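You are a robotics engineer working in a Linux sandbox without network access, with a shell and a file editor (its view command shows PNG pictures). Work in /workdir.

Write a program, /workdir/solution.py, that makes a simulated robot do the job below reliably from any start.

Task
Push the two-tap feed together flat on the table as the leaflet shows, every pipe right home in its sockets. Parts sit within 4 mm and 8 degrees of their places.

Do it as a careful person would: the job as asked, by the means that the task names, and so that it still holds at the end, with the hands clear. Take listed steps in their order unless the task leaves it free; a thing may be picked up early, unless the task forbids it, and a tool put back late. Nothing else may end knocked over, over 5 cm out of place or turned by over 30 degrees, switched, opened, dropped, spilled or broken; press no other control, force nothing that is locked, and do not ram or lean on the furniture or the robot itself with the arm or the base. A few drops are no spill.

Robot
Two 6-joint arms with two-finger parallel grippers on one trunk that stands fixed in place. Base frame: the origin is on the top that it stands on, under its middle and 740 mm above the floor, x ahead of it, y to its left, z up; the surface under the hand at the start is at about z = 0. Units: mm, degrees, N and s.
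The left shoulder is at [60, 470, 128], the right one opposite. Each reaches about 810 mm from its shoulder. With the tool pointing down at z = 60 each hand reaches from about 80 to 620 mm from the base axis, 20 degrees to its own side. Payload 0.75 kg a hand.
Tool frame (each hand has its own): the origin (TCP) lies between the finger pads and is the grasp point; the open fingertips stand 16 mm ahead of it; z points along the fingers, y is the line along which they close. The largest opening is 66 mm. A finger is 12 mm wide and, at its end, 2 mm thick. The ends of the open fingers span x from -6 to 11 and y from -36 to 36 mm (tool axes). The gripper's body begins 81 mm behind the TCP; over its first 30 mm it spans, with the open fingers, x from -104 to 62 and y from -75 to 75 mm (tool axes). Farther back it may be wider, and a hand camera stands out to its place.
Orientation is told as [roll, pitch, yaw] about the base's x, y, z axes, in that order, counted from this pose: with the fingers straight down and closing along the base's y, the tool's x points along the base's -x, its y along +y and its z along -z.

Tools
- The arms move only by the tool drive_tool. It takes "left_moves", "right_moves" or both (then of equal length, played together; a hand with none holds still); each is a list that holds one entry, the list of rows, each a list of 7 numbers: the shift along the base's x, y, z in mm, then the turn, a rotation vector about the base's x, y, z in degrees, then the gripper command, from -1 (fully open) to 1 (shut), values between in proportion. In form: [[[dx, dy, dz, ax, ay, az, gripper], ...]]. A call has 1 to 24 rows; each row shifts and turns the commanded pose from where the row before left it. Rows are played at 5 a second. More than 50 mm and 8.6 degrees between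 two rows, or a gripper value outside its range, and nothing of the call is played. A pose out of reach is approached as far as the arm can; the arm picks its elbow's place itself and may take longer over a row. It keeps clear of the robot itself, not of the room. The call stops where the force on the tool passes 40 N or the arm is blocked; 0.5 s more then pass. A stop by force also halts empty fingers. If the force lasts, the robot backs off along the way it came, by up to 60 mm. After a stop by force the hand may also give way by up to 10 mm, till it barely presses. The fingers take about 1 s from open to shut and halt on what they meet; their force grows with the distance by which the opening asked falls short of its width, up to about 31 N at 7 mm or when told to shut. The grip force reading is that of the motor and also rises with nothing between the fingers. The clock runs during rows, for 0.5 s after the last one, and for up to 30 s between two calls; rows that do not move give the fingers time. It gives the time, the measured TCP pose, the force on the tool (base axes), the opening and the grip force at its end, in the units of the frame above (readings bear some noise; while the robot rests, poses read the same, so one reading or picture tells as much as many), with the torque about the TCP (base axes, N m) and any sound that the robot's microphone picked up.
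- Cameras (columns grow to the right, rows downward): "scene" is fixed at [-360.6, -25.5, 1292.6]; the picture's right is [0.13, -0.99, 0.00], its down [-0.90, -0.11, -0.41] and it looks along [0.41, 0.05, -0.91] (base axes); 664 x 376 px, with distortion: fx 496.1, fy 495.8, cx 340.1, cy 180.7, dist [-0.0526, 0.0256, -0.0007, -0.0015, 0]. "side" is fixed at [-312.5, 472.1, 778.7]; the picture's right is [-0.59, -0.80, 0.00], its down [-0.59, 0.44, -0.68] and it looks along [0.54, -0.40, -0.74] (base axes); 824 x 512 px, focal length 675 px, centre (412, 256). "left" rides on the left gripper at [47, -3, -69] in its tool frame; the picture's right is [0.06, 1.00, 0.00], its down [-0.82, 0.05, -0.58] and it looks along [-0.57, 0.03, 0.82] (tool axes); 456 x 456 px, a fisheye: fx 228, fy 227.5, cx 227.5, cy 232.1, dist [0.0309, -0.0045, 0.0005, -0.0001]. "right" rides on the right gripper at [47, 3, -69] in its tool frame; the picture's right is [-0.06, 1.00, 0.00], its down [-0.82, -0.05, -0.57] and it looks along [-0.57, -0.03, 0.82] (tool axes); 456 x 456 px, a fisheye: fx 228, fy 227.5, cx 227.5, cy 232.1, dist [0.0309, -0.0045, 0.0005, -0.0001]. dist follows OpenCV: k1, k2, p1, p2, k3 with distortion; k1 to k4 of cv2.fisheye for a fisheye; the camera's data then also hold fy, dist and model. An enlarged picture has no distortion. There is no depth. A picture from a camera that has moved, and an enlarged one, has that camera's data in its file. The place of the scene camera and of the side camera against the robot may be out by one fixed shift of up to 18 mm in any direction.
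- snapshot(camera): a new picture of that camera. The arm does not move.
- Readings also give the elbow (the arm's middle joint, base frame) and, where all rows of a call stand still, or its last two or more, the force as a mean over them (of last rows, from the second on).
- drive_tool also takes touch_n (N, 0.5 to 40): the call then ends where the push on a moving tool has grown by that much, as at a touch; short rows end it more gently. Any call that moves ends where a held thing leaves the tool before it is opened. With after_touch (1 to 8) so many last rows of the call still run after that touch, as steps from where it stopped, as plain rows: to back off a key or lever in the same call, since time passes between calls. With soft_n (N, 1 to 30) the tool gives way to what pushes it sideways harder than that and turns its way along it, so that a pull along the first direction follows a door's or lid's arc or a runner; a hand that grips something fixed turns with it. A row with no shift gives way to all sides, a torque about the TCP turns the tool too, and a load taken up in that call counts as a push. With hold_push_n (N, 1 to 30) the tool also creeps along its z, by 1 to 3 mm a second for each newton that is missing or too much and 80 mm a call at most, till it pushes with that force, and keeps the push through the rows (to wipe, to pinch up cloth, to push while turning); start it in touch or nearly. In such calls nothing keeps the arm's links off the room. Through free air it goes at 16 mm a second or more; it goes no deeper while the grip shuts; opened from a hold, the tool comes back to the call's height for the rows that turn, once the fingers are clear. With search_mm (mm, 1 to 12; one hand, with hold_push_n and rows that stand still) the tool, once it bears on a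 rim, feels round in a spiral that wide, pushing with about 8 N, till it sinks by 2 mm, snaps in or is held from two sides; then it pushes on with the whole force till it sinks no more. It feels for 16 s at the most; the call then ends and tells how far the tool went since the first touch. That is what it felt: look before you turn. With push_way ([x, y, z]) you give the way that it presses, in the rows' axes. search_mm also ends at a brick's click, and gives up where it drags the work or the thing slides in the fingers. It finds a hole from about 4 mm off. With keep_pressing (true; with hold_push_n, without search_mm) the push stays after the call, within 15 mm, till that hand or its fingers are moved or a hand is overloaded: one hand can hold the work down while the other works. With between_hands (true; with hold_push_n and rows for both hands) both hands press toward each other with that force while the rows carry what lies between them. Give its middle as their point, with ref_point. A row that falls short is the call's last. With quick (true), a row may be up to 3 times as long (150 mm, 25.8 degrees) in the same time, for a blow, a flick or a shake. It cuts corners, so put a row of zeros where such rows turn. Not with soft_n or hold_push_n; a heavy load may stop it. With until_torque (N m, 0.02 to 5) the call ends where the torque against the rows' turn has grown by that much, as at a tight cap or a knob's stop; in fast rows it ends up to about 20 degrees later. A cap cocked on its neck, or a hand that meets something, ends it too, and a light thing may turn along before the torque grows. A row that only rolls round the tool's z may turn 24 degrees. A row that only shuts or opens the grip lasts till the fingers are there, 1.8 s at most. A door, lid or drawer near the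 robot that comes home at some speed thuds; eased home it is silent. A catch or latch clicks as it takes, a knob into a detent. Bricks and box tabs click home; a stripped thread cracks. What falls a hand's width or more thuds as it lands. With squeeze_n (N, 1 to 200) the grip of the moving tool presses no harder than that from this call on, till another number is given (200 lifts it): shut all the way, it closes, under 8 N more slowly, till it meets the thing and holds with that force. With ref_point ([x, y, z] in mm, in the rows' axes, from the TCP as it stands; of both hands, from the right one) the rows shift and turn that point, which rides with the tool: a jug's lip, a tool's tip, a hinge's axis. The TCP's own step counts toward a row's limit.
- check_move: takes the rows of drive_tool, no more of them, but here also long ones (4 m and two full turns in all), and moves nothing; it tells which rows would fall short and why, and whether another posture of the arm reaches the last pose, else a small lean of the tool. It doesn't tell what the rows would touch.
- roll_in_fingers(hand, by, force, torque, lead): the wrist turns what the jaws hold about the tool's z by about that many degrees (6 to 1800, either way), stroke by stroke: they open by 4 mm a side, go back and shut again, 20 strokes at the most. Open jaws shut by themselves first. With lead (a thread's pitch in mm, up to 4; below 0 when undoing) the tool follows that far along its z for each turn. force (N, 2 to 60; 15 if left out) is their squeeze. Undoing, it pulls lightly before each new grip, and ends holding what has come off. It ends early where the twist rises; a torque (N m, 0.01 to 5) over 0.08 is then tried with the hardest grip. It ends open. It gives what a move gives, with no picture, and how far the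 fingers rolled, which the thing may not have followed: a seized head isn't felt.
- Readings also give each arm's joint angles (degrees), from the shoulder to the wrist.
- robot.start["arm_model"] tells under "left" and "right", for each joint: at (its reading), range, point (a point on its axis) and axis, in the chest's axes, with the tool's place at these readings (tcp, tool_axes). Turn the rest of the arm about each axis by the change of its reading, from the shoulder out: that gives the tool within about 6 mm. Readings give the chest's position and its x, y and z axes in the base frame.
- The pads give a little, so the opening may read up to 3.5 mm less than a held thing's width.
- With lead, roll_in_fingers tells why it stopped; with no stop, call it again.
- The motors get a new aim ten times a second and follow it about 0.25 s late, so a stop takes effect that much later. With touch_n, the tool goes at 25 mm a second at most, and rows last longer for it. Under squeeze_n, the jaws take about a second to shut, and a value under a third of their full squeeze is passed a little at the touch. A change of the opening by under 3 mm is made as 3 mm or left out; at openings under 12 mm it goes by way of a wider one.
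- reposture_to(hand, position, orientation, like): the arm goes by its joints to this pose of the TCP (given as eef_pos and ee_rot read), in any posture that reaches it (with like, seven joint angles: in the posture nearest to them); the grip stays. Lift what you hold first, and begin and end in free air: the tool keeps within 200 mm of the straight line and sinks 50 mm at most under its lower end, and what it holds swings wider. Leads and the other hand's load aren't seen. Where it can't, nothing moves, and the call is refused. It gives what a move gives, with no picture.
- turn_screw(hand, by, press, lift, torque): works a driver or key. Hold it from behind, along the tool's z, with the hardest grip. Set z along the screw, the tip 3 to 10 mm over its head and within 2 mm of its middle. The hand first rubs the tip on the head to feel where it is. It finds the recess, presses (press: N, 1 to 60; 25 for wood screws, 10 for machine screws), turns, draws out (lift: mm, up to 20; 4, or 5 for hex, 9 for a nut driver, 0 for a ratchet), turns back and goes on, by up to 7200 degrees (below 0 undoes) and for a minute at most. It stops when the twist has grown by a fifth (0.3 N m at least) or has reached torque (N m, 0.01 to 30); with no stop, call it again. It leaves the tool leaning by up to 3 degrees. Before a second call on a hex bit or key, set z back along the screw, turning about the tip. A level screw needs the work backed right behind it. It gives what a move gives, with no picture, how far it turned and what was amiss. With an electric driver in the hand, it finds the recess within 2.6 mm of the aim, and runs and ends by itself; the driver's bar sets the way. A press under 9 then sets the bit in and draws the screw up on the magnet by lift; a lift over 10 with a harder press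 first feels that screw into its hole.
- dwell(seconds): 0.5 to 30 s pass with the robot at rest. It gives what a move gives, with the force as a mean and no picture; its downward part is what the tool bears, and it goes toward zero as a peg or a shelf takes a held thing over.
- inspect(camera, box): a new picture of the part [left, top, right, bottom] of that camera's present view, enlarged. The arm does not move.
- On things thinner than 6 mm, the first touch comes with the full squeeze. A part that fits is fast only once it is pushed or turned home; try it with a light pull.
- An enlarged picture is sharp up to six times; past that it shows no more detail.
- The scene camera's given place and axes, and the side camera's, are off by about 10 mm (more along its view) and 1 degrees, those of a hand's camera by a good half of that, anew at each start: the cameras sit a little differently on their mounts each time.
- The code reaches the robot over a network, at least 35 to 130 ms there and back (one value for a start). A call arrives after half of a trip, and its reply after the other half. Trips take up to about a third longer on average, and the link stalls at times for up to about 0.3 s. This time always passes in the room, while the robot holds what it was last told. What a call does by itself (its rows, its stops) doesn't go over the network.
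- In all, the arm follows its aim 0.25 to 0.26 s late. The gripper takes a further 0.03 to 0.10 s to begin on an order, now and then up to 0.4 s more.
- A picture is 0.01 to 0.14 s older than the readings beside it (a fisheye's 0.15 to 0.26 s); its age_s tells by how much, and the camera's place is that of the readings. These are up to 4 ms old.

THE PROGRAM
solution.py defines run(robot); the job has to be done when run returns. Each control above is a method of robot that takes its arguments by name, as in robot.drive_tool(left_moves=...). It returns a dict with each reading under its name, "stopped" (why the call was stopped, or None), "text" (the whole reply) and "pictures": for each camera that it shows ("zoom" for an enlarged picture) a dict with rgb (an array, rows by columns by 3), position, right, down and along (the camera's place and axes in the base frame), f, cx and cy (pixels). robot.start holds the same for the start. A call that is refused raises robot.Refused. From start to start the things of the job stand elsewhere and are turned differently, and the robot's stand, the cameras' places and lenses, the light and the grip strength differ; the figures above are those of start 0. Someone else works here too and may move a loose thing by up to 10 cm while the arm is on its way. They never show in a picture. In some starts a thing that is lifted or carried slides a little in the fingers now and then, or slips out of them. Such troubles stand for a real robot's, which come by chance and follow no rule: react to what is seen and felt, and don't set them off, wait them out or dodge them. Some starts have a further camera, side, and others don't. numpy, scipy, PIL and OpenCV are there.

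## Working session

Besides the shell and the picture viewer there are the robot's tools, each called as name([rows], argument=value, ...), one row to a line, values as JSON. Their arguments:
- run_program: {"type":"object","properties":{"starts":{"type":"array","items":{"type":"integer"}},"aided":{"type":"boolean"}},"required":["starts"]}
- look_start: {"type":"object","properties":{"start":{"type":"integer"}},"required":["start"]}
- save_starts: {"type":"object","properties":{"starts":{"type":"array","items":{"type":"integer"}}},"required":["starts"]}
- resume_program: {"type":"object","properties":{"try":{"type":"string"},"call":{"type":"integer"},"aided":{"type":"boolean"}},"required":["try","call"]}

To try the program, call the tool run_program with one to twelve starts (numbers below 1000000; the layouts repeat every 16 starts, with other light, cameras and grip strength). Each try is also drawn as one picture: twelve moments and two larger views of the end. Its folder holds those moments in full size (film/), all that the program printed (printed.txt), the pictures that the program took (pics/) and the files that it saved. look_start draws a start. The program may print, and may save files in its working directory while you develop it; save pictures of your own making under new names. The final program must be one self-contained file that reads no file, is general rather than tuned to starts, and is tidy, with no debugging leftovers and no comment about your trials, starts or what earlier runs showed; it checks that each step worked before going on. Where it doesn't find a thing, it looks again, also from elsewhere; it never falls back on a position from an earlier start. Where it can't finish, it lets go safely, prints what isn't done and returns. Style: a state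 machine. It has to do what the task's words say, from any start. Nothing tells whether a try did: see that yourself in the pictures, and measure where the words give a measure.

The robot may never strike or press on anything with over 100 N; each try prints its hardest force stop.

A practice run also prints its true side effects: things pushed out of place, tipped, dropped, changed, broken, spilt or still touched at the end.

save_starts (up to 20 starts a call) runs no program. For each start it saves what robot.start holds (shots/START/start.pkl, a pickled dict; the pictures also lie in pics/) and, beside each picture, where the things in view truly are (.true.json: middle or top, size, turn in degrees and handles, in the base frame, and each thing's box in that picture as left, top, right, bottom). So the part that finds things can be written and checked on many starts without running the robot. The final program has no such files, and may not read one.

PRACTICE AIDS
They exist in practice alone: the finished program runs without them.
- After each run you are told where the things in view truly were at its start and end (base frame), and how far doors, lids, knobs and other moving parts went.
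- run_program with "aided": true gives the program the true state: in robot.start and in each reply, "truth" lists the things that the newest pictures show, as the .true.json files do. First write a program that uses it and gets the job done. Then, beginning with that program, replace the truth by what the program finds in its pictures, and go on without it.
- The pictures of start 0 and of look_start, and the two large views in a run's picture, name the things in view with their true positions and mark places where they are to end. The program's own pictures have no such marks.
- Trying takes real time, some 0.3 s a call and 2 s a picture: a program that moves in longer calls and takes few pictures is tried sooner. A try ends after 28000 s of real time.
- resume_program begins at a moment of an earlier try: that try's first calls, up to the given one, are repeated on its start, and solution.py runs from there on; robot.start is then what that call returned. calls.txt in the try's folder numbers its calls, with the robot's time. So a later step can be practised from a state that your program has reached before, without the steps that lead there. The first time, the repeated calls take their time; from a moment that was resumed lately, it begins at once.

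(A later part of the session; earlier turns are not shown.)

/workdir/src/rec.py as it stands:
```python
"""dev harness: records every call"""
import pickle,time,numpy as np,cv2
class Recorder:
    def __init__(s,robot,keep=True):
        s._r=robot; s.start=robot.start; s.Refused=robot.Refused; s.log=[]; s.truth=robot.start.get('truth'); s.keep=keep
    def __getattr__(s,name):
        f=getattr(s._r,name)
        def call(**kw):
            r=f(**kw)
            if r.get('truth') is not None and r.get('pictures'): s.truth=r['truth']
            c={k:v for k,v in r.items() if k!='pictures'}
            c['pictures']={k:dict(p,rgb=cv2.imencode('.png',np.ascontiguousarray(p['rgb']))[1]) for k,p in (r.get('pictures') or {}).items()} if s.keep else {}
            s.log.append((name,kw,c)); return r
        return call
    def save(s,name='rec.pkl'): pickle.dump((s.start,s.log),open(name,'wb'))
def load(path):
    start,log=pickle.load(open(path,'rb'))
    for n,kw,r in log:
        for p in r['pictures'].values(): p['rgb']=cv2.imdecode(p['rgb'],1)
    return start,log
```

```bash
cd /workdir && cat solution.py && cat src/chaos.py && cat src/harness.py
```

```text
import sys; sys.path.insert(0,'/workdir/src')
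import harness,chaos
def run(robot): harness.run(robot,verbose=2,patch=chaos.chaos())
"""practice troubles: parts dropped in mid-carry, and parts that are not where the map has them"""
import numpy as np
def chaos(p_drop=.25,p_move=.2,most_drops=4,most_moves=3):
    def patch(F,R):
        rng=np.random.default_rng(int(abs(R.start['left_eef_pos'][0])*1000+R.start['pictures']['left']['rgb'].sum())); n=dict(d=0,m=0)
        play=F.Rig.play
        def play2(self,rows,**kw):
            for arm,own in rows.items():
                if arm.held and not arm.held.fitted and len(own)>=9 and arm.tool[2,3]>60 and F.length(np.sum(own,0)[:2])>50 and n['d']<most_drops and rng.random()<p_drop:
                    n['d']+=1; k=int(rng.integers(0,len(own)-7)); own=[list(r) for r in own]
                    for r in own[k:k+3]: r[6]=-.4
                    rows={arm:own[:k+4]+[arm.still()]*4}; print('CHAOS drop',arm.held.shape.name,'call',len(R.log))
            return play(self,rows,**kw)
        F.Rig.play=play2
        decide=F.Job.decide
        def decide2(self):
            M=self.map
            if M.leaflet and not M.lost and self.origin is not None and self.waiting and n['m']<most_moves and rng.random()<p_move:
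                step=self.waiting[0]; c=[p for p in M.known if p.loose and p.shape is step.shape]
                p=max(c,key=lambda p:step.side*p.T[1,3])
                for _ in range(50):
                    T=F.stepped(p.T,np.r_[rng.uniform(20,100)*F.toward(rng.uniform(0,360)),0,0,rng.uniform(-60,60)])
                    if F.gaps(F.placed(T,p.shape.balls),np.vstack([F.FIXED_BALLS]+[q.balls for q in M.known if q is not p])).min()>10 and self.planner.on_table(T[:2,3])>0:
                        print('CHAOS move',p.shape.name,F.difference(T,p.T)[[0,1,5]].round(),'call',len(R.log)); p.local=T; p.last_place=T[:3,3]; n['m']+=1; break
            return decide(self)
        F.Job.decide=decide2
    return patch
"""development wrapper round the program: logs, checkpoints, overlays, resume"""
import sys,os,glob,pickle,copyreg,time,importlib,traceback,gzip
import numpy as np,cv2
sys.path[:0]=['/workdir/src','/workdir/tmp']
import rec,dv
def program(text=None):
    import types
    m=types.ModuleType('feed'); sys.modules['feed']=m
    src=text or ''.join(open(f).read() for f in sorted(glob.glob('/workdir/parts/*.py')))
    open('/workdir/tmp/feed_cat.py','w').write(src)
    exec(compile(src,'/workdir/tmp/feed_cat.py','exec'),m.__dict__)
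    copyreg.pickle(m.Shape,lambda s:(shape_named,(s.name,)))
    return m
def shape_named(n): return [s for s in sys.modules['feed'].KIT if s.name==n][0]
def dump(job):
    r=job.rig.robot; job.rig.robot=None
    try: return pickle.dumps(job)
    finally: job.rig.robot=r
def joint_text(j):
    d,o,t=j.state(); return 'depth %.1f off %s turn %s'%(d,o,t)
def feed_text(F,job):
    tee=job.steps[0].part
    if tee is None or tee.local is None: return ''
    o=F.flat(*tee.T[:2,3],16,F.heading(tee.T[:3,0])); out='tee %s %.1f '%(o[:2,3],F.heading(o[:3,0]))
    for s in job.steps[1:]:
        if s.part is not None and s.part.local is not None and s.steady.part is not None and s.steady.part.local is not None and (not s.shape.is_pipe or not any(c.parent is s and c.part for c in job.steps)):
            d=F.difference(F.inverse(o)@s.part.T,s.place); out+=' %s %.1f(%.1f,%.1f,%.1f)'%(''.join(w[0] for w in s.name.split()),s.shortfall(s.part),d[0],d[1],d[5])
    return out
def instrument(F,R,verbose=1,stop=None,save=True):
    """prints states and looks; keeps checkpoints"""
    R.points=[]; R.looks=0; R.job=None; t0=time.time()
    def wrap(name):
        f=getattr(F.Job,name)
        def g(self):
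            R.job=self; R.points.append((len(R.log),name,dump(self)))
            print('[%d] %s %s %s %s  (%.0fs)'%(len(R.log),name.upper(),self.step.name if self.step else '',self.part.shape.name if self.part else '',self.grip.arm.name if self.grip else '',time.time()-t0),feed_text(F,self) if name in('decide','finish','nudge') else '')
            if stop and stop(self,name): return None
            return f(self)
        g.__name__=name; setattr(F.Job,name,g)
    for n in STATES:
        if hasattr(F.Job,n): wrap(n)
    look=F.Rig.look
    def look2(self,*arms,**kw):
        pics=look(self,*arms,**kw); job=R.job; M=self.map
        if save:
            os.makedirs('ov',exist_ok=True)
            for k,p in enumerate(pics): cv2.imwrite('ov/%04d_%s.jpg'%(len(R.log)-len(pics)+k,p.arm.name),dv.overlay(M,p,2,gamma=.8))
        if verbose>0:
            s='   look %d %s'%(len(R.log),'+'.join(a.name[0] for a in arms))
            if job.part is not None and job.part.local is not None:
                s+=' seen %d/%.2f'%(job.part.seen,job.part.agreement)
                if job.joint and job.joint.part is job.part and job.part.arm and job.joint.parent.local is not None: s+=' '+joint_text(job.joint)+' z %.1f'%job.joint.frames()[1][2,3]+' par %d/%.2f'%(job.joint.parent.seen,job.joint.parent.agreement)
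                elif R.truth: s+=' err %s'%dv.part_error(job.part,R.truth)
            print(s,'known',len(M.known))
        return pics
    F.Rig.look=look2
    if verbose>1:
        follow=F.Rig.follow
        def follow2(self,arm,path,pace):
            follow(self,arm,path,pace); r=R.log[-1][2]
            print('     move %d %s n=%d miss %s F %s'%(len(R.log),arm.name[0],len(path),F.difference(arm.tool,arm.tool_at(path[-1])),np.array(r[arm.name+'_contact_force'])))
        F.Rig.follow=follow2
STATES='calibrate survey decide search clear relay carry fetch hold line_up enter back_off slide_on push release finish recover inspect nudge lay_down'.split()
def run(robot,verbose=1,stop=None,resume=None,patch=None,text=None):
    F=program(text); R=rec.Recorder(robot); out=sys.stdout; sys.stdout=open('log.txt','w'); t0=time.time()
    if patch: patch(F,R)
    instrument(F,R,verbose,stop)
    try:
        if resume:
            path,call=resume; _,name,blob=[p for p in pickle.load(gzip.open(path+'/points.pkl')) if p[0]==call][-1]
            job=pickle.loads(blob); job.rig.robot=R; R.log+=[('pad',{},{'pictures':{}})]*call; job.run(getattr(job,name))
        else: F.run(R)
    except Exception: print(traceback.format_exc())
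    finally:
        R.save(); pickle.dump(R.points,gzip.open('points.pkl','wb',1))
        job=R.job; M=job.map
        line='END %ds calls %d setbacks %d nudges %d known %d %s'%(time.time()-t0,len(R.log),job.setbacks,job.nudges,len(M.known),feed_text(F,job)); print(line)
        if R.truth:
            import judge; things=[]
            for cam in [c for c in('scene','side','left','right') if c in robot.start['pictures'] or c=='scene']:
                things+=[t for t in robot.snapshot(camera=cam)['truth'] if not any(t['centre']==u['centre'] for u in things)]
            print(judge.judge(things))
        sys.stdout.close(); sys.stdout=out
        L=[l for l in open('log.txt').read().split('\n') if l and l[0] not in '[ ']
        print('\n'.join(l[:260] for l in (L if len(L)<9 else L[:4]+['...']+L[-4:])))
```

```bash
cd /workdir && cat parts/10_geometry.py parts/20_kinematics.py parts/30_shapes.py parts/50_arm.py
```

```text
import copy
import itertools

import cv2
import numpy as np
from scipy.ndimage import gaussian_filter1d

# ---------------------------------------------------------------- geometry (mm, degrees)

EX, EY, EZ = np.eye(3)
NO_BALLS = np.zeros((0, 4))


def rot(vector):
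    return cv2.Rodrigues(np.radians(np.asarray(vector, float)))[0]


def rotvec(R):
    return np.degrees(cv2.Rodrigues(np.ascontiguousarray(R))[0].ravel())


def frame(position=(0, 0, 0), R=np.eye(3)):
    T = np.eye(4)
    T[:3, :3], T[:3, 3] = R, position
    return T


def flat(x, y, z, yaw):
    return frame((x, y, z), rot(yaw * EZ))


def inverse(T):
    return frame(-T[:3, :3].T @ T[:3, 3], T[:3, :3].T)


def apply(T, points):
    return np.asarray(points, float) @ T[:3, :3].T + T[:3, 3]


def shifted(T, by):
    return frame(T[:3, 3] + by, T[:3, :3])


def stepped(T, step):
    """T after a shift and a turn about its own origin, both along the base's axes."""
    return frame(T[:3, 3] + step[:3], rot(step[3:]) @ T[:3, :3])


def difference(A, B):
    """The step that takes frame B to frame A."""
    return np.r_[A[:3, 3] - B[:3, 3], rotvec(A[:3, :3] @ B[:3, :3].T)]


def length(v):
    return np.sqrt(np.sum(np.square(v), axis=-1))


def unit(v):
    return v / np.maximum(length(v), 1e-9)[..., None]


def heading(v):
    return float(np.degrees(np.arctan2(v[1], v[0])))


def toward(angle):
    return rot(angle * EZ)[:, 0]


def wrap(angle, period=360):
    return (angle + period / 2) % period - period / 2


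def gaps(balls, others):
    """Surface distances between two sets of balls, each row x, y, z, radius."""
    return length(balls[:, None, :3] - others[:, :3]) - balls[:, 3:] - others[:, 3]


def placed(T, balls):
    return np.c_[apply(T, balls[:, :3]), balls[:, 3]]


# ---------------------------------------------------------------- kinematics and the robot's bulk

UPPER_ARM, FOREARM, HAND = np.array([59.55, 0, 300]), 300.0, 200.0
FLANGE_TO_TOOL = np.array([[0, 0, 1.0], [0, 1, 0], [-1, 0, 0]])
JOINT_RANGE = np.array([[-170, 170], [-95, 56], [12, 165], [-120, 120], [9, 120], [-169, 169]])
FULL_OPENING, PAD_X = 66.0, 3.5
FINGER_BALLS = np.array([[PAD_X, *ball] for ball in
                         [(1, 11, 5), (2, 3, 7), (3, -8, 10), (5, -22, 14), (8, -40, 19), (14, -60, 24)]])
PALM_BALLS = np.array([[x, y, -93, 17] for x in (-9, 9) for y in (-62, -40, -14, 14, 40, 62)]
                      + [[53, 0, -76, 13], [36, 0, -92, 13], [-45, 0, -115, 20], [-82, 0, -104, 30],
                         [0, 0, -130, 34], [0, 0, -165, 34], [0, 0, -200, 40]], float)


def shoulder(side):
    return np.array([60, 470 * side, 128.0])


def tool_axes(facing, lean):
    """The camera's side of the hand looks toward `facing`; the fingers point that way by `lean`."""
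    return rot(facing * EZ) @ rot(-lean * EY) @ np.diag([1.0, -1, -1])


def forward(side, q):
    """The tool's frame and the elbow at the joint angles q."""
    waist = rot(-side * q[0] * EZ)
    elbow = shoulder(side) + waist @ rot(q[1] * EY) @ UPPER_ARM
    forearm = waist @ rot((q[1] + q[2] - 90) * EY)
    flange = forearm @ rot(-side * q[3] * EX) @ rot(q[4] * EY) @ rot(-side * q[5] * EX)
    return frame(elbow + FOREARM * forearm[:, 0] + HAND * flange[:, 0], flange @ FLANGE_TO_TOOL), elbow


def joints_for(side, T):
    """Joint angles that put the tool at T, or as near to it as the arm stretches."""
    wrist = T[:3, 3] - HAND * T[:3, 2] - shoulder(side)
    out, span, upper = length(wrist[:2]), length(wrist), length(UPPER_ARM)
    cosine = np.clip((upper ** 2 + span ** 2 - FOREARM ** 2) / (2 * upper * span), -1, 1)
    rise = np.arctan2(wrist[2], out) + np.arccos(cosine)
    second = 90 - np.degrees(rise + np.arctan2(UPPER_ARM[0], UPPER_ARM[2]))
    pitch = -heading((out - upper * np.cos(rise), wrist[2] - upper * np.sin(rise)))
    M = (rot(heading(wrist) * EZ) @ rot(pitch * EY)).T @ T[:3, :3] @ FLANGE_TO_TOOL.T
    return np.array([-side * heading(wrist), second, pitch - second + 90,
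                     -side * heading((-M[2, 0], M[1, 0])),
                     np.degrees(np.arccos(np.clip(M[0, 0], -1, 1))),
                     -side * heading((M[0, 2], M[0, 1]))])


def arm_balls(T, elbow, opening):
    """Balls that cover fingers, hand and forearm, in that order."""
    finger = FINGER_BALLS + [0, opening / 2, 0, 0]
    hand = placed(T, np.vstack([finger, finger * [1, -1, 1, 1], PALM_BALLS]))
    forearm = np.linspace(hand[-1, :3], elbow, 7)[1:]
    return np.vstack([hand, np.c_[forearm, np.full(6, 45.0)]])


# ---------------------------------------------------------------- the parts and the leaflet's plan

PIPE_RADIUS, FITTING_RADIUS, BORE_RADIUS = 13.0, 16.0, 13.3
TABLE, GREY, BRASS, PAPER, HIDDEN = range(5)


class Shape:
    """A kind of part, made of level tubes. A port is the frame of an open end, x pointing out."""

    def __init__(self, name, radius):
        self.name, self.radius, self.is_pipe = name, radius, radius == PIPE_RADIUS
        self.ports, self.depths, self.tubes = [], [], np.zeros((0, 8))
        self.sides, self.rims = np.zeros((0, 8)), np.zeros((0, 14))
        self.balls = NO_BALLS

    def tube(self, start, end, colour=GREY, thinner=0.0, overlap=0.0):
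        span, radius = length(end - start), self.radius - thinner
        axis, count = (end - start) / span, max(1, round(span / 2.5))
        along = np.linspace(start, end, 2 * count + 1)[1::2]
        self.tubes = np.vstack([self.tubes, [*(start - overlap * axis), *(end + overlap * axis), radius, colour]])
        self.sides = np.vstack([self.sides, np.c_[along, np.tile([*axis, radius, colour], (count, 1))]])
        inside = np.linspace(start, end, 2 + int(span / 10))
        self.balls = np.vstack([self.balls, np.c_[inside, np.full(len(inside), radius)]])
        return self

    def rim(self, port, back, radius, slopes, colour=GREY, crease=False):
        """A round edge between two faces whose normals lean outward by `slopes`."""
        turn = np.radians(np.arange(5, 360, 10))[:, None]
        axis, out = port[:3, 0], np.cos(turn) * port[:3, 1] + np.sin(turn) * EZ
        normals = [np.cos(slope) * out + np.sin(slope) * axis for slope in np.radians(slopes)]
        rows = np.c_[port[:3, 3] - back * axis + radius * out, np.cross(axis, out), np.hstack(normals),
                     np.tile([colour, crease], (len(out), 1))]
        self.rims = np.vstack([self.rims, rows])
        return self

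    def end(self, port, chamfer, colour=GREY, thinner=0.0):
        self.rim(port, chamfer, self.radius - thinner, (0, 45), colour)
        return self.rim(port, 0, self.radius - thinner - chamfer, (45, 90), colour)

    def opening(self, distance, angle, depth=0.0):
        port = flat(*distance * toward(angle), angle)
        self.ports.append(port)
        self.depths.append(depth)
        if self.is_pipe:
            return self.end(port, 1.2)
        return self.end(port, 0.6).rim(port, 0, BORE_RADIUS, (90, 90), crease=True)

    def outline(self, eye):
        """Points, tangents, outward normals, colours and crease flags of the edges seen from `eye`."""
        axis, radius = self.sides[:, 3:6], self.sides[:, 6:7]
        sight = eye - self.sides[:, :3]
        sight -= axis * np.sum(sight * axis, 1, keepdims=True)
        cosine = np.minimum(radius / np.maximum(length(sight), 1e-6)[:, None], 1)
        across = np.sqrt(1 - cosine ** 2) * np.cross(axis, unit(sight))
        normals = np.vstack([cosine * unit(sight) + across, cosine * unit(sight) - across])
        sides = np.vstack([self.sides, self.sides])
        sight = unit(eye - self.rims[:, :3])
        first, second = np.sum(sight * self.rims[:, 6:9], 1), np.sum(sight * self.rims[:, 9:12], 1)
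        rims = self.rims[np.where(self.rims[:, 13] > 0, first > 0.2, first * second < 0)]
        outward = unit(np.cross(rims[:, 3:6], eye - rims[:, :3]))
        outward *= np.sign(np.sum(outward * (rims[:, 6:9] + rims[:, 9:12]), 1, keepdims=True))
        return (np.vstack([sides[:, :3] + sides[:, 6:7] * normals, rims[:, :3]]),
                np.vstack([sides[:, 3:6], rims[:, 3:6]]), np.vstack([normals, outward]),
                np.r_[sides[:, 7], rims[:, 12]], np.r_[np.zeros(len(sides)), rims[:, 13]] > 0)

    def hits(self, T, eye, rays, swell=0.0):
        """How far each ray from `eye` runs before it meets each tube of this shape placed at T."""
        start, end = self.tubes[:, :3], self.tubes[:, 3:6]
        axis, offset, rays = unit(end - start), apply(inverse(T), eye) - start, rays @ T[:3, :3]
        along, slope = np.sum(offset * axis, 1), rays @ axis.T + 1e-12
        a, b = np.maximum(1 - slope ** 2, 1e-9), rays @ offset.T - slope * along
        square = b * b - a * (length(offset) ** 2 - along ** 2 - (self.tubes[:, 6] + swell) ** 2)
        root = np.sqrt(np.maximum(square, 0))
        caps = (-swell - along) / slope, (length(end - start) + swell - along) / slope
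        enter = np.maximum((-b - root) / a, np.minimum(*caps))
        leave = np.minimum((-b + root) / a, np.maximum(*caps))
        return np.where((square > 0) & (enter < leave) & (leave > 0), enter, np.inf)

    def hit(self, T, eye, rays, swell=0.0):
        return self.hits(T, eye, rays, swell).min(1)


def pipe_shape(name, span):
    body = (span / 2 - 1.2) * EX
    return Shape(name, PIPE_RADIUS).tube(-body, body).opening(span / 2, 0).opening(span / 2, 180)


def elbow_shape(bend=16.5):
    shape = Shape("elbow", FITTING_RADIUS).tube(bend * EX, 46.4 * EX).tube(bend * EY, 46.4 * EY)
    arc = [bend * (EX + EY + toward(angle)) for angle in np.linspace(180, 270, 9)]
    for start, end in zip(arc, arc[1:]):
        shape.tube(start, end, overlap=1.6)
    return shape.opening(47, 0, 29).opening(47, 90, 29)


LONG_PIPE, SHORT_PIPE, ELBOW = pipe_shape("long pipe", 100), pipe_shape("short pipe", 70), elbow_shape()
TEE = (Shape("tee", FITTING_RADIUS).tube(-45.4 * EX, 45.4 * EX).tube(0 * EY, 46.4 * EY)
       .opening(46, 0, 28).opening(46, 180, 28).opening(47, 90, 27.7))
SOCKET = (Shape("socket", FITTING_RADIUS).tube(-23.4 * EX, 9 * EX).tube(9 * EX, 23 * EX, BRASS, 0.3)
          .opening(24, 180, 22.8).end(frame(24 * EX), 1.0, BRASS, 0.3)
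          .rim(frame(9 * EX), 0, FITTING_RADIUS, (0, 0), crease=True))
KIT = {TEE: 1, LONG_PIPE: 2, ELBOW: 2, SHORT_PIPE: 3, SOCKET: 2}


# ---------------------------------------------------------------- an arm

DEAD_BAND = np.array([0.15, 0.6, 0.34, 0.15, 0.12, 0.15])
BAND_GAIN = np.array([0.08, 0.2, 0.1, 0, 0, 0])


class Arm:
    """One arm. Its true pose is the read one, corrected by `errors`: six joint offsets, a shift and a tilt."""

    def __init__(self, name, index, start):
        self.name, self.side, self.slots = name, 1 - 2 * index, slice(12 * index, 12 * index + 12)
        self.errors, self.held, self.grip = np.zeros(12), None, -1.0
        self.read(start)
        self.given_mount = inverse(forward(self.side, self.joints)[0]) @ camera_frame(start["pictures"][name])
        self.mount, self.calibrated, self.last_seen = self.given_mount, False, self.tool
        self.command, self.sag, self.band = self.joints, np.zeros(6), DEAD_BAND
        self.way = self.turned = np.zeros(6)

    def read(self, reply):
        roll, pitch, yaw = reply[self.name + "_ee_rot"]
        axes = rot(yaw * EZ) @ rot(pitch * EY) @ rot(roll * EX) @ np.diag([-1.0, 1, -1])
        self.joints = joints_for(self.side, frame(reply[self.name + "_eef_pos"], axes))
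        self.opening = reply[self.name + "_grip_width"]

    def read_picture(self, shot):
        self.joints = joints_for(self.side, camera_frame(shot) @ inverse(self.given_mount))

    def tool_at(self, joints, errors=None):
        errors = self.errors if errors is None else errors
        T = forward(self.side, joints + errors[:6])[0]
        return frame(T[:3, 3] + errors[6:9], T[:3, :3] @ rot(errors[9:]))

    @property
    def tool(self):
        return self.tool_at(self.joints)

    def joints_to(self, T):
        """The readings at which the tool truly stands at T."""
        bare = frame(T[:3, 3] - self.errors[6:9], T[:3, :3] @ rot(-self.errors[9:]))
        return joints_for(self.side, bare) - self.errors[:6]

    def balls(self, joints=None, opening=None):
        joints = self.joints if joints is None else joints
        return arm_balls(self.tool_at(joints), forward(self.side, joints)[1], opening or self.opening)

    def open_to(self, opening):
        self.grip = 1 - 2 * opening / FULL_OPENING

    def still(self):
        return [0.0] * 6 + [self.grip]

    def rows_to(self, command):
        step = difference(*(forward(self.side, q)[0] for q in (command, self.command)))
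        count, self.command = int(max(length(step[:3]) / 48, length(step[3:]) / 8.3)) + 1, command
        return [(step / count).tolist() + [self.grip]] * count

    def rows(self, path, pace):
        """Rows that lead the readings along a path of joint angles, ahead of them by the joints' friction."""
        rows, here = [], self.joints
        for target in path:
            change = difference(*(forward(self.side, q)[0] for q in (target, here)))
            count = int(max(length(change[:3]) / pace, length(change[3:]) / 7, np.abs(target - here).max() / 7)) + 1
            way = np.sign(target - here) * (np.abs(target - here) > 0.05)
            self.turned = way * (way * self.way < 0) * (length(change) < 14)
            self.way = np.where(way, way, self.way)
            for here in np.linspace(here, np.where(way, target, here), count + 1)[1:]:
                rows += self.rows_to(here - self.sag + self.band * way)
            rows.append(self.still())
        return rows + [self.still()] * 2 + self.rows_to(here - self.sag)

    def learn_across(self, T, axis):
        """Takes the sag from how a push along `axis` toward T has strayed sideways."""
        level = shifted(T, axis * ((self.tool - T)[:3, 3] @ axis))
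        self.sag = self.sag + self.joints - self.joints_to(level)

    def learn(self):
        """Takes the sag from where a move has ended, and the friction from how a short move back has missed."""
        miss = self.joints - self.command - self.sag
        self.sag = self.sag + miss
        self.band = np.clip(self.band - BAND_GAIN * self.turned * miss.clip(-0.4, 0.4), 0.4 * DEAD_BAND, 1.5 * DEAD_BAND)
```

```bash
cd /workdir && cat parts/40_pictures.py
```

```text
# ---------------------------------------------------------------- pictures

FINGER_CORNER = np.array([8.0, FULL_OPENING / 2 + 0.5, 16.0])
FINGER_FACES = np.array([[0, -1, -0.02, -0.3], [0, 1, 0.3, 7], [1, 0, 0.27, 12.4], [-1, 0, 0.22, 4],
                         [0, 0, 1, 16], [0, 0, -1, 85]])
MAST_BALLS = np.array([[0, 0, 4, 56], [0, 0, 30, 52], [0, 0, 70, 40]]
                      + [[0, 0, z, 30] for z in range(100, 600, 20)], float)
COLUMN_BALLS = np.array([[*shoulder(side)[:2], z, 68] for side in (1, -1) for z in (70, 125)])
PLINTH_BALLS = np.array([[*(shoulder(side)[:2] + (x, y)), z, radius] for side in (1, -1) for x, y, z, radius in
                         [(0, 0, 40, 107), *itertools.product((-95, -162), (-35, 35), [50], [42])]])
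PATCH = np.dstack(np.meshgrid(*[np.arange(-70, 71, 2.5)] * 2, [0.0]))


def camera_frame(shot):
    axes = np.column_stack([shot["right"], shot["down"], shot["along"]])
    return frame(shot["position"], rot(rotvec(axes)))


def meets_balls(eye, rays, balls):
    offset = balls[:, :3] - eye
    along = rays @ offset.T
    return np.any((along > 0) & (length(offset) ** 2 - along ** 2 < balls[:, 3] ** 2), 1)


def meets_solid(eye, rays, faces):
    """Which rays meet a convex solid; each face is an outward normal and a distance."""
    slope = rays @ faces[:, :3].T + 1e-12
    reach = (faces[:, 3] - faces[:, :3] @ eye) / slope
    return np.where(slope < 0, reach, 0).max(1) < np.where(slope > 0, reach, np.inf).min(1)


def meets_fingers(eye, rays, T, opening):
    left, right = (meets_solid(apply(inverse(T), eye) * mirror - opening / 2 * EY, rays @ T[:3, :3] * mirror,
                               FINGER_FACES + [0, 0, 0, 1]) for mirror in ([1, 1, 1], [1, -1, 1]))
    return left | right


def summit(score, steps):
    """Where each row of `score` peaks, between the steps, and the nearest step's index."""
    index, row = np.clip(score.argmax(1), 1, len(steps) - 2), np.arange(len(score))
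    a, b, c = score[row, index - 1], score[row, index], score[row, index + 1]
    between = np.clip(0.5 * (a - c) / np.minimum(a - 2 * b + c, -1e-9), -1, 1)
    return steps[index] + between * (steps[1] - steps[0]), index


class Picture:
    """A hand camera's fisheye picture. The parts are bluer than the table, their brass is yellower."""

    def __init__(self, shot, arm):
        self.arm, self.joints = arm, arm.joints
        self.rgb = shot["rgb"].astype(np.float32)
        self.distortion = shot["dist"]
        self.focal, self.centre = np.array([shot["f"], shot["fy"]]), np.array([shot["cx"], shot["cy"]])
        smooth = cv2.GaussianBlur(self.rgb, (0, 0), 1.0)
        self.hue = np.log(smooth[..., :2].mean(2) + 6) - np.log(smooth[..., 2] + 6)
        self.light = smooth.mean(2)
        self.pixels = np.dstack(np.meshgrid(*map(np.arange, self.light.shape[::-1]))).astype(float)
        radius = length(self.pixels - self.centre)
        lit = cv2.erode((self.light > 20).astype(np.uint8), np.ones((3, 3))) > 0
        self.inside = (radius < np.percentile(radius[lit], 99.8) - 5).astype(np.uint8)
        self.labels = None
        self.update_pose()

    def update_pose(self):
        self.T = self.arm.tool_at(self.joints) @ self.arm.mount
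        self.eye = self.T[:3, 3]

    def stretch(self, angle):
        return np.polyval([*self.distortion[::-1], 1], angle ** 2)

    def project(self, points):
        local = (points - self.eye) @ self.T[:3, :3]
        angle = np.minimum(np.arctan2(length(local[..., :2]), local[..., 2]), 1.6)[..., None]
        return unit(local[..., :2]) * angle * self.stretch(angle) * self.focal + self.centre

    def rays(self, pixels):
        plane = (np.asarray(pixels, float) - self.centre) / self.focal
        angle = seen = length(plane)[..., None]
        for _ in range(4):
            angle = seen / self.stretch(angle)
        return np.concatenate([unit(plane) * np.sin(angle), np.cos(angle)], -1) @ self.T[:3, :3].T

    def on_plane(self, pixels, z):
        rays = self.rays(pixels)
        return self.eye + rays * (self.eye[2] - z) / np.maximum(-rays[..., 2:], 0.05)

    @staticmethod
    def sample(image, pixels, mode=cv2.INTER_LINEAR, outside=0):
        if not pixels.size:
            return np.zeros(pixels.shape[:-1], image.dtype)
        grid = np.clip(pixels, -1e4, 1e4).astype(np.float32).reshape(len(pixels), -1, 2)
        values = cv2.remap(image, grid, None, mode, borderMode=cv2.BORDER_CONSTANT, borderValue=outside)
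        return values.reshape(pixels.shape[:-1] + image.shape[2:])

    def label_at(self, pixels):
        return self.sample(self.labels, pixels, cv2.INTER_NEAREST, HIDDEN)

    def classify(self, hidden):
        """Labels each pixel; `hidden` tells which rays end on something known that is not a part."""
        rays = self.rays(self.pixels[1::3, 1::3])
        masked = hidden(self.eye, rays.reshape(-1, 3)).reshape(rays.shape[:2]) | (rays[..., 2] > -0.3)
        masked = cv2.resize(masked.astype(np.uint8), self.light.shape[::-1], interpolation=cv2.INTER_NEAREST)
        shown = (masked == 0) & (self.inside > 0)
        bright = shown & (self.light > 0.6 * np.percentile(self.light[self.inside > 0], 80))
        bright = bright if bright.any() else self.inside > 0
        blue = np.percentile(self.hue[bright], 60) - self.hue
        peak = np.minimum(cv2.dilate(blue, np.ones((7, 7))), 0.4)
        base = np.clip(cv2.erode(blue, np.ones((9, 9))), 0, 0.1)
        self.shade = self.light / np.median(self.light[bright])
        self.labels = np.select([~shown, (peak > 0.16) & (blue > 0.38 * peak + 0.62 * base),
                                 (blue < -0.25) & (self.shade > 0.3), self.shade < 0.35, blue > 0.09],
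                                [HIDDEN, GREY, BRASS, HIDDEN, PAPER], TABLE).astype(np.uint8)

    def edges(self, shape, T, others=(), hidden=None):
        """The visible edge points of a shape at T, with their places and directions in the picture."""
        points, tangents, normals, colours, creases = shape.outline(apply(inverse(T), self.eye))
        points, tangents, normals = apply(T, points), tangents @ T[:3, :3].T, normals @ T[:3, :3].T
        pixels, rays = self.project(points), unit(points + 0.9 * normals - self.eye)
        met = np.min([other.hit(at, self.eye, rays) for other, at in [(shape, T), *others]], 0)
        keep = met > length(points - self.eye) + np.where(creases, -5, 1.5)
        keep &= self.sample(self.inside, pixels, cv2.INTER_NEAREST) > 0
        if hidden:
            keep &= ~hidden(self.eye, rays)
        along = unit(self.project(points + 0.1 * tangents) - pixels)
        across = along[:, ::-1] * [-1, 1]
        scale = 10 * np.sum(across * (self.project(points + 0.1 * normals) - pixels), 1)
        fields = dict(point=points, normal=normals, colour=colours, free=np.isinf(met) & ~creases, pixel=pixels,
                      along=along, across=across * np.sign(scale)[:, None], scale=np.abs(scale) + 1e-3)
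        return {name: values[keep] for name, values in fields.items()}

    def offsets(self, edges, reach, sharp):
        """How far outside the predicted edges the real ones lie (mm), and how clear each is (0 to 1)."""
        spread = np.maximum(reach * edges["scale"], 2.0)[:, None]
        span = min(1.5 * spread.max(), 70) + 5
        steps, row = np.arange(-span, span + 0.1, 0.5 if sharp else 1.0), np.arange(len(spread))
        lines = edges["pixel"][:, None] + steps[:, None] * edges["across"][:, None]
        strips = lines[:, :, None] + np.array([-1.5, 0, 1.5])[:, None] * edges["along"][:, None, None]
        inside = gaussian_filter1d(self.sample(self.inside, lines, cv2.INTER_NEAREST) * 1.0, 3, axis=1) > 0.97
        window = np.exp(-0.5 * (steps / spread) ** 2) * (np.abs(steps) < 1.5 * spread) * inside
        if sharp:
            colour = self.sample(self.rgb, strips, cv2.INTER_CUBIC).mean(2)
            slope = 2 * length(gaussian_filter1d(colour, 1.6, axis=1, order=1)
                               - gaussian_filter1d(colour, 5, axis=1, order=1))
            _, index = summit(slope * window, steps)
            between, _ = summit(np.take_along_axis(slope, index[:, None] + [-1, 0, 1], 1), np.array([-0.5, 0, 0.5]))
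            clear = np.clip((slope[row, index] - 2) / 6, 0, 1) * inside[row, index]
            return (steps[index] + between) / edges["scale"], clear
        slope = gaussian_filter1d(self.sample(self.hue, strips).mean(2), 1.5, axis=1, order=1)
        slope *= np.where(edges["colour"] == BRASS, -1, 1)[:, None]
        slope *= np.clip(self.sample(self.light, lines) / 25 - 1, 0, 1)
        found, index = summit(slope * window, steps)
        clear = np.clip((slope[row, index] - 0.008) / 0.02, 0, 1) * edges["free"] * inside[row, index]
        return found / edges["scale"] + 0.4, clear

    def probes(self, edges, by):
        """Pixels `by` mm outside the free edges (inside, if negative)."""
        return (edges["pixel"] + by * edges["scale"][:, None] * edges["across"])[edges["free"]]

    def support(self, edges):
        """How many edge points can be judged, and the shares with the part inside and none outside."""
        inner, outer = (self.label_at(self.probes(edges, by)) for by in (-4, 4))
        shown = inner != HIDDEN
        if shown.sum() < 20:
            return 0, 1.0, 1.0
        return shown.sum(), np.isin(inner[shown], (GREY, BRASS)).mean(), (outer != GREY).mean()

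    def likeness(self, shape, poses, others):
        """For poses along a straight part's axis: on how many spots of that line the labels are as they should be."""
        spots = apply(poses[len(poses) // 2], [(x, y, 0) for x in range(-90, 91) for y in (-9, -5, 0, 5, 9)])
        pixels, rays = self.project(spots), unit(spots - self.eye)
        labels, glare = self.label_at(pixels), self.sample(self.shade.astype(np.float32), pixels) > 0.95
        rest = np.full(len(rays), np.inf)
        for other, T in others:
            rest = np.minimum(rest, other.hit(T, self.eye, rays))
        usable = (labels != HIDDEN) & (labels != PAPER) & ~(glare & (labels == GREY))
        scores = []
        for T in poses:
            hits = shape.hits(T, self.eye, rays)
            expected = np.where(hits.min(1) < rest, shape.tubes[hits.argmin(1), 7], labels)
            expected[np.isinf(hits.min(1)) & np.isinf(rest)] = TABLE
            scores.append(np.sum((expected == labels) & usable) / 5)
        return np.array(scores)

    def match(self, blob):
        """The overlap, shape and pose of the part whose silhouette is most like a blob of pixels."""
        cells = (self.on_plane(self.pixels[blob], 15).mean(0) + PATCH).reshape(-1, 3)
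        rays, pixels = unit(cells - self.eye), self.project(cells)
        filled = self.sample(blob.astype(np.uint8), pixels, cv2.INTER_NEAREST) > 0
        brass = filled & (self.label_at(pixels) == BRASS)
        if filled.sum() < 100:
            return 0, None, None
        centre = cells[filled].mean(0)

        def attempt(shape, yaw):
            T = flat(*centre[:2], shape.radius, yaw)
            T = shifted(T, -T[:3, :3] @ shape.balls[:, :3].mean(0))
            T = shifted(T, centre - cells[np.isfinite(shape.hit(T, self.eye, rays))].mean(0))
            covered = np.isfinite(shape.hit(T, self.eye, rays, swell=0.5))
            return (covered & filled).sum() / (covered | filled).sum(), shape, T

        def best(shape, yaws):
            return max((attempt(shape, yaw) for yaw in yaws), key=lambda entry: entry[0])

        if brass.sum() > 0.1 * filled.sum():
            rough = [attempt(SOCKET, heading(cells[brass].mean(0) - centre))]
        else:
            along = heading(np.linalg.svd(cells[filled] - centre, full_matrices=False)[2][0])
            rough = [attempt(LONG_PIPE, along), attempt(SHORT_PIPE, along),
                     best(TEE, along + np.arange(0, 360, 30)), best(ELBOW, along + np.arange(15, 360, 30))]
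        _, shape, T = max(rough, key=lambda entry: entry[0])
        return best(shape, heading(T[:3, 0]) + np.arange(-18, 19, 3))

    def strangers(self, known):
        """Overlaps, shapes and poses of whole parts in view that the `known` ones don't account for."""
        rest = np.isin(self.labels, (GREY, BRASS))
        rays, unexplained = self.rays(self.pixels[rest]), np.ones(rest.sum(), bool)
        for shape, T in known:
            near = unexplained & meets_balls(self.eye, rays, np.array([[*T[:3, 3], 65]]))
            unexplained[near] = np.isinf(shape.hit(T, self.eye, rays[near], swell=2))
        rest[rest] = unexplained
        for operation, size in ((cv2.MORPH_CLOSE, 5), (cv2.MORPH_OPEN, 3)):
            rest = cv2.morphologyEx(rest.astype(np.uint8), operation, np.ones((size, size)))
        count, blobs, sizes, spots = cv2.connectedComponentsWithStats(rest)
        found = []
        for index in range(1, count):
            distance = length(self.on_plane(spots[index], 15) - self.eye)
            area = sizes[index, 4] * (distance / self.focal[0]) ** 2
            if distance > 1.9 * self.eye[2] or not 600 < area < 9000:
                continue
            blob = (blobs == index).astype(np.uint8)
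            ring = cv2.dilate(blob, np.ones((13, 13))) > cv2.dilate(blob, np.ones((7, 7)))
            glare = np.median(self.light[blob > 0]) > 1.05 * np.median(self.light[ring])
            if (self.labels[ring] == TABLE).mean() > 0.4 and (self.labels[ring] == HIDDEN).mean() < 0.06 and not glare:
                found.append(self.match(blob > 0))
        return sorted((match for match in found if match[0] > 0.8), key=lambda match: -match[0])


def find_mount(arm, pictures):
    """The camera's true place on the hand, from the corners of the open fingertips, or None."""
    light = np.max([picture.rgb.mean(2) / np.percentile(picture.rgb.mean(2), 80) for picture in pictures], 0)
    picture, tool, rays = pictures[-1], arm.tool_at(pictures[-1].joints), []
    for side in (-1, 1):
        expected = picture.project(apply(tool, FINGER_CORNER * [1, side, 1]))
        pixels = expected + np.dstack(np.meshgrid(*[np.arange(-45, 45, 0.25)] * 2))
        patch = picture.sample(light.astype(np.float32), pixels, cv2.INTER_CUBIC)
        dark = pixels[patch < (np.percentile(patch, 5) + np.percentile(patch, 70)) / 2]
        rays.append(picture.rays(dark[np.argmin(dark @ [0.5 * side, 1])]) @ tool[:3, :3])
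    normal = unit(np.cross(*rays))
    turn = rot(np.degrees(np.cross(unit(EY - normal[1] * normal), EY)))
    rays = np.array(rays) @ turn.T
    ranges = np.linalg.lstsq(np.c_[-rays[0], rays[1]], 2 * FINGER_CORNER[1] * EY, rcond=None)[0]
    mount = frame(FINGER_CORNER * [1, 0, 1] - ranges @ rays / 2, turn @ arm.mount[:3, :3])
    change = difference(mount, arm.given_mount)
    return mount if length(change[:3]) < 22 and length(change[3:]) < 2.5 else None


class Leaflet:
    """The standing leaflet: a tent whose frame lies in the middle of its front foot, x pointing back."""

    WIDTH, DEPTH, HEIGHT, LEAN = 420.0, 195.0, 268.0, np.radians(20)

    def __init__(self, T):
        self.T = T
        cosine, sine = np.cos(self.LEAN), np.sin(self.LEAN)
        self.faces = np.array([[-cosine, 0, sine, 0], [cosine, 0, sine, cosine * self.DEPTH], [0, 0, 1, self.HEIGHT],
                               [0, 1, 0, self.WIDTH / 2], [0, -1, 0, self.WIDTH / 2]])

    def gap(self, balls):
        beyond = apply(inverse(self.T), balls[:, :3]) @ self.faces[:, :3].T - self.faces[:, 3]
        pair = np.c_[beyond[:, :3].max(1), beyond[:, 3:].max(1)]
        return (length(np.maximum(pair, 0)) + np.minimum(pair.max(1), 0) - balls[:, 3]).min()

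    def meets(self, eye, rays):
        return meets_solid(apply(inverse(self.T), eye), rays @ self.T[:3, :3], np.vstack([self.faces, [0, 0, -1, 0]]))

    @classmethod
    def find(cls, pictures, cell=4.0):
        """Looks for a straight foot with printed paper behind it and bare table in front and beside it."""
        grid = np.dstack(np.meshgrid(np.arange(-500, 700, cell), np.arange(-600, 600, cell), [0.0]))
        votes = np.zeros(grid.shape[:2], np.float32)
        for picture in pictures:
            picture.update_pose()
            shade = picture.shade * picture.rgb.mean(2) / np.maximum(picture.light, 1)
            blank = cv2.morphologyEx(shade, cv2.MORPH_CLOSE, np.ones((7, 7)))
            table = picture.labels == TABLE
            ink = (shade < 0.6 * blank) & (blank > 0.7) & (cv2.blur(table * 1.0, (9, 9)) < 0.1) & (picture.inside > 0)
            printed = (cv2.blur(ink * 1.0, (45, 45)) > 0.012) & np.isin(picture.labels, (PAPER, GREY))
            votes += picture.sample((1.0 * printed - table).astype(np.float32), picture.project(grid))
        votes = np.clip(votes, -1, 1)
        offsets = cell * np.dstack(np.meshgrid(*[np.arange(-64, 65)] * 2, [0.0]))

        def best(yaw):
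            back, aside = np.moveaxis(np.abs(offsets @ rot(yaw * EZ) - 30 * EX)[..., :2], 2, 0)
            inner = np.clip((30 - back) / cell + 0.5, 0, 1) * np.clip((cls.WIDTH / 2 - aside) / cell + 0.5, 0, 1)
            outer = (offsets @ toward(yaw) > -25) & (offsets @ toward(yaw) < 60) & (aside < cls.WIDTH / 2 + 25)
            kernel = (2 * inner - outer).astype(np.float32)
            score = cv2.filter2D(votes, -1, kernel, borderType=cv2.BORDER_CONSTANT) / np.abs(kernel).sum()
            score[(grid - 150 * EX) @ toward(yaw) < 0] = -1
            return score.max(), yaw, grid.reshape(-1, 3)[score.argmax()]

        yaw = max(map(best, range(0, 360, 6)), key=lambda entry: entry[0])[1]
        score, yaw, foot = max(map(best, range(yaw - 5, yaw + 6)), key=lambda entry: entry[0])
        return cls(flat(*foot, yaw)) if score > 0.5 else None
```

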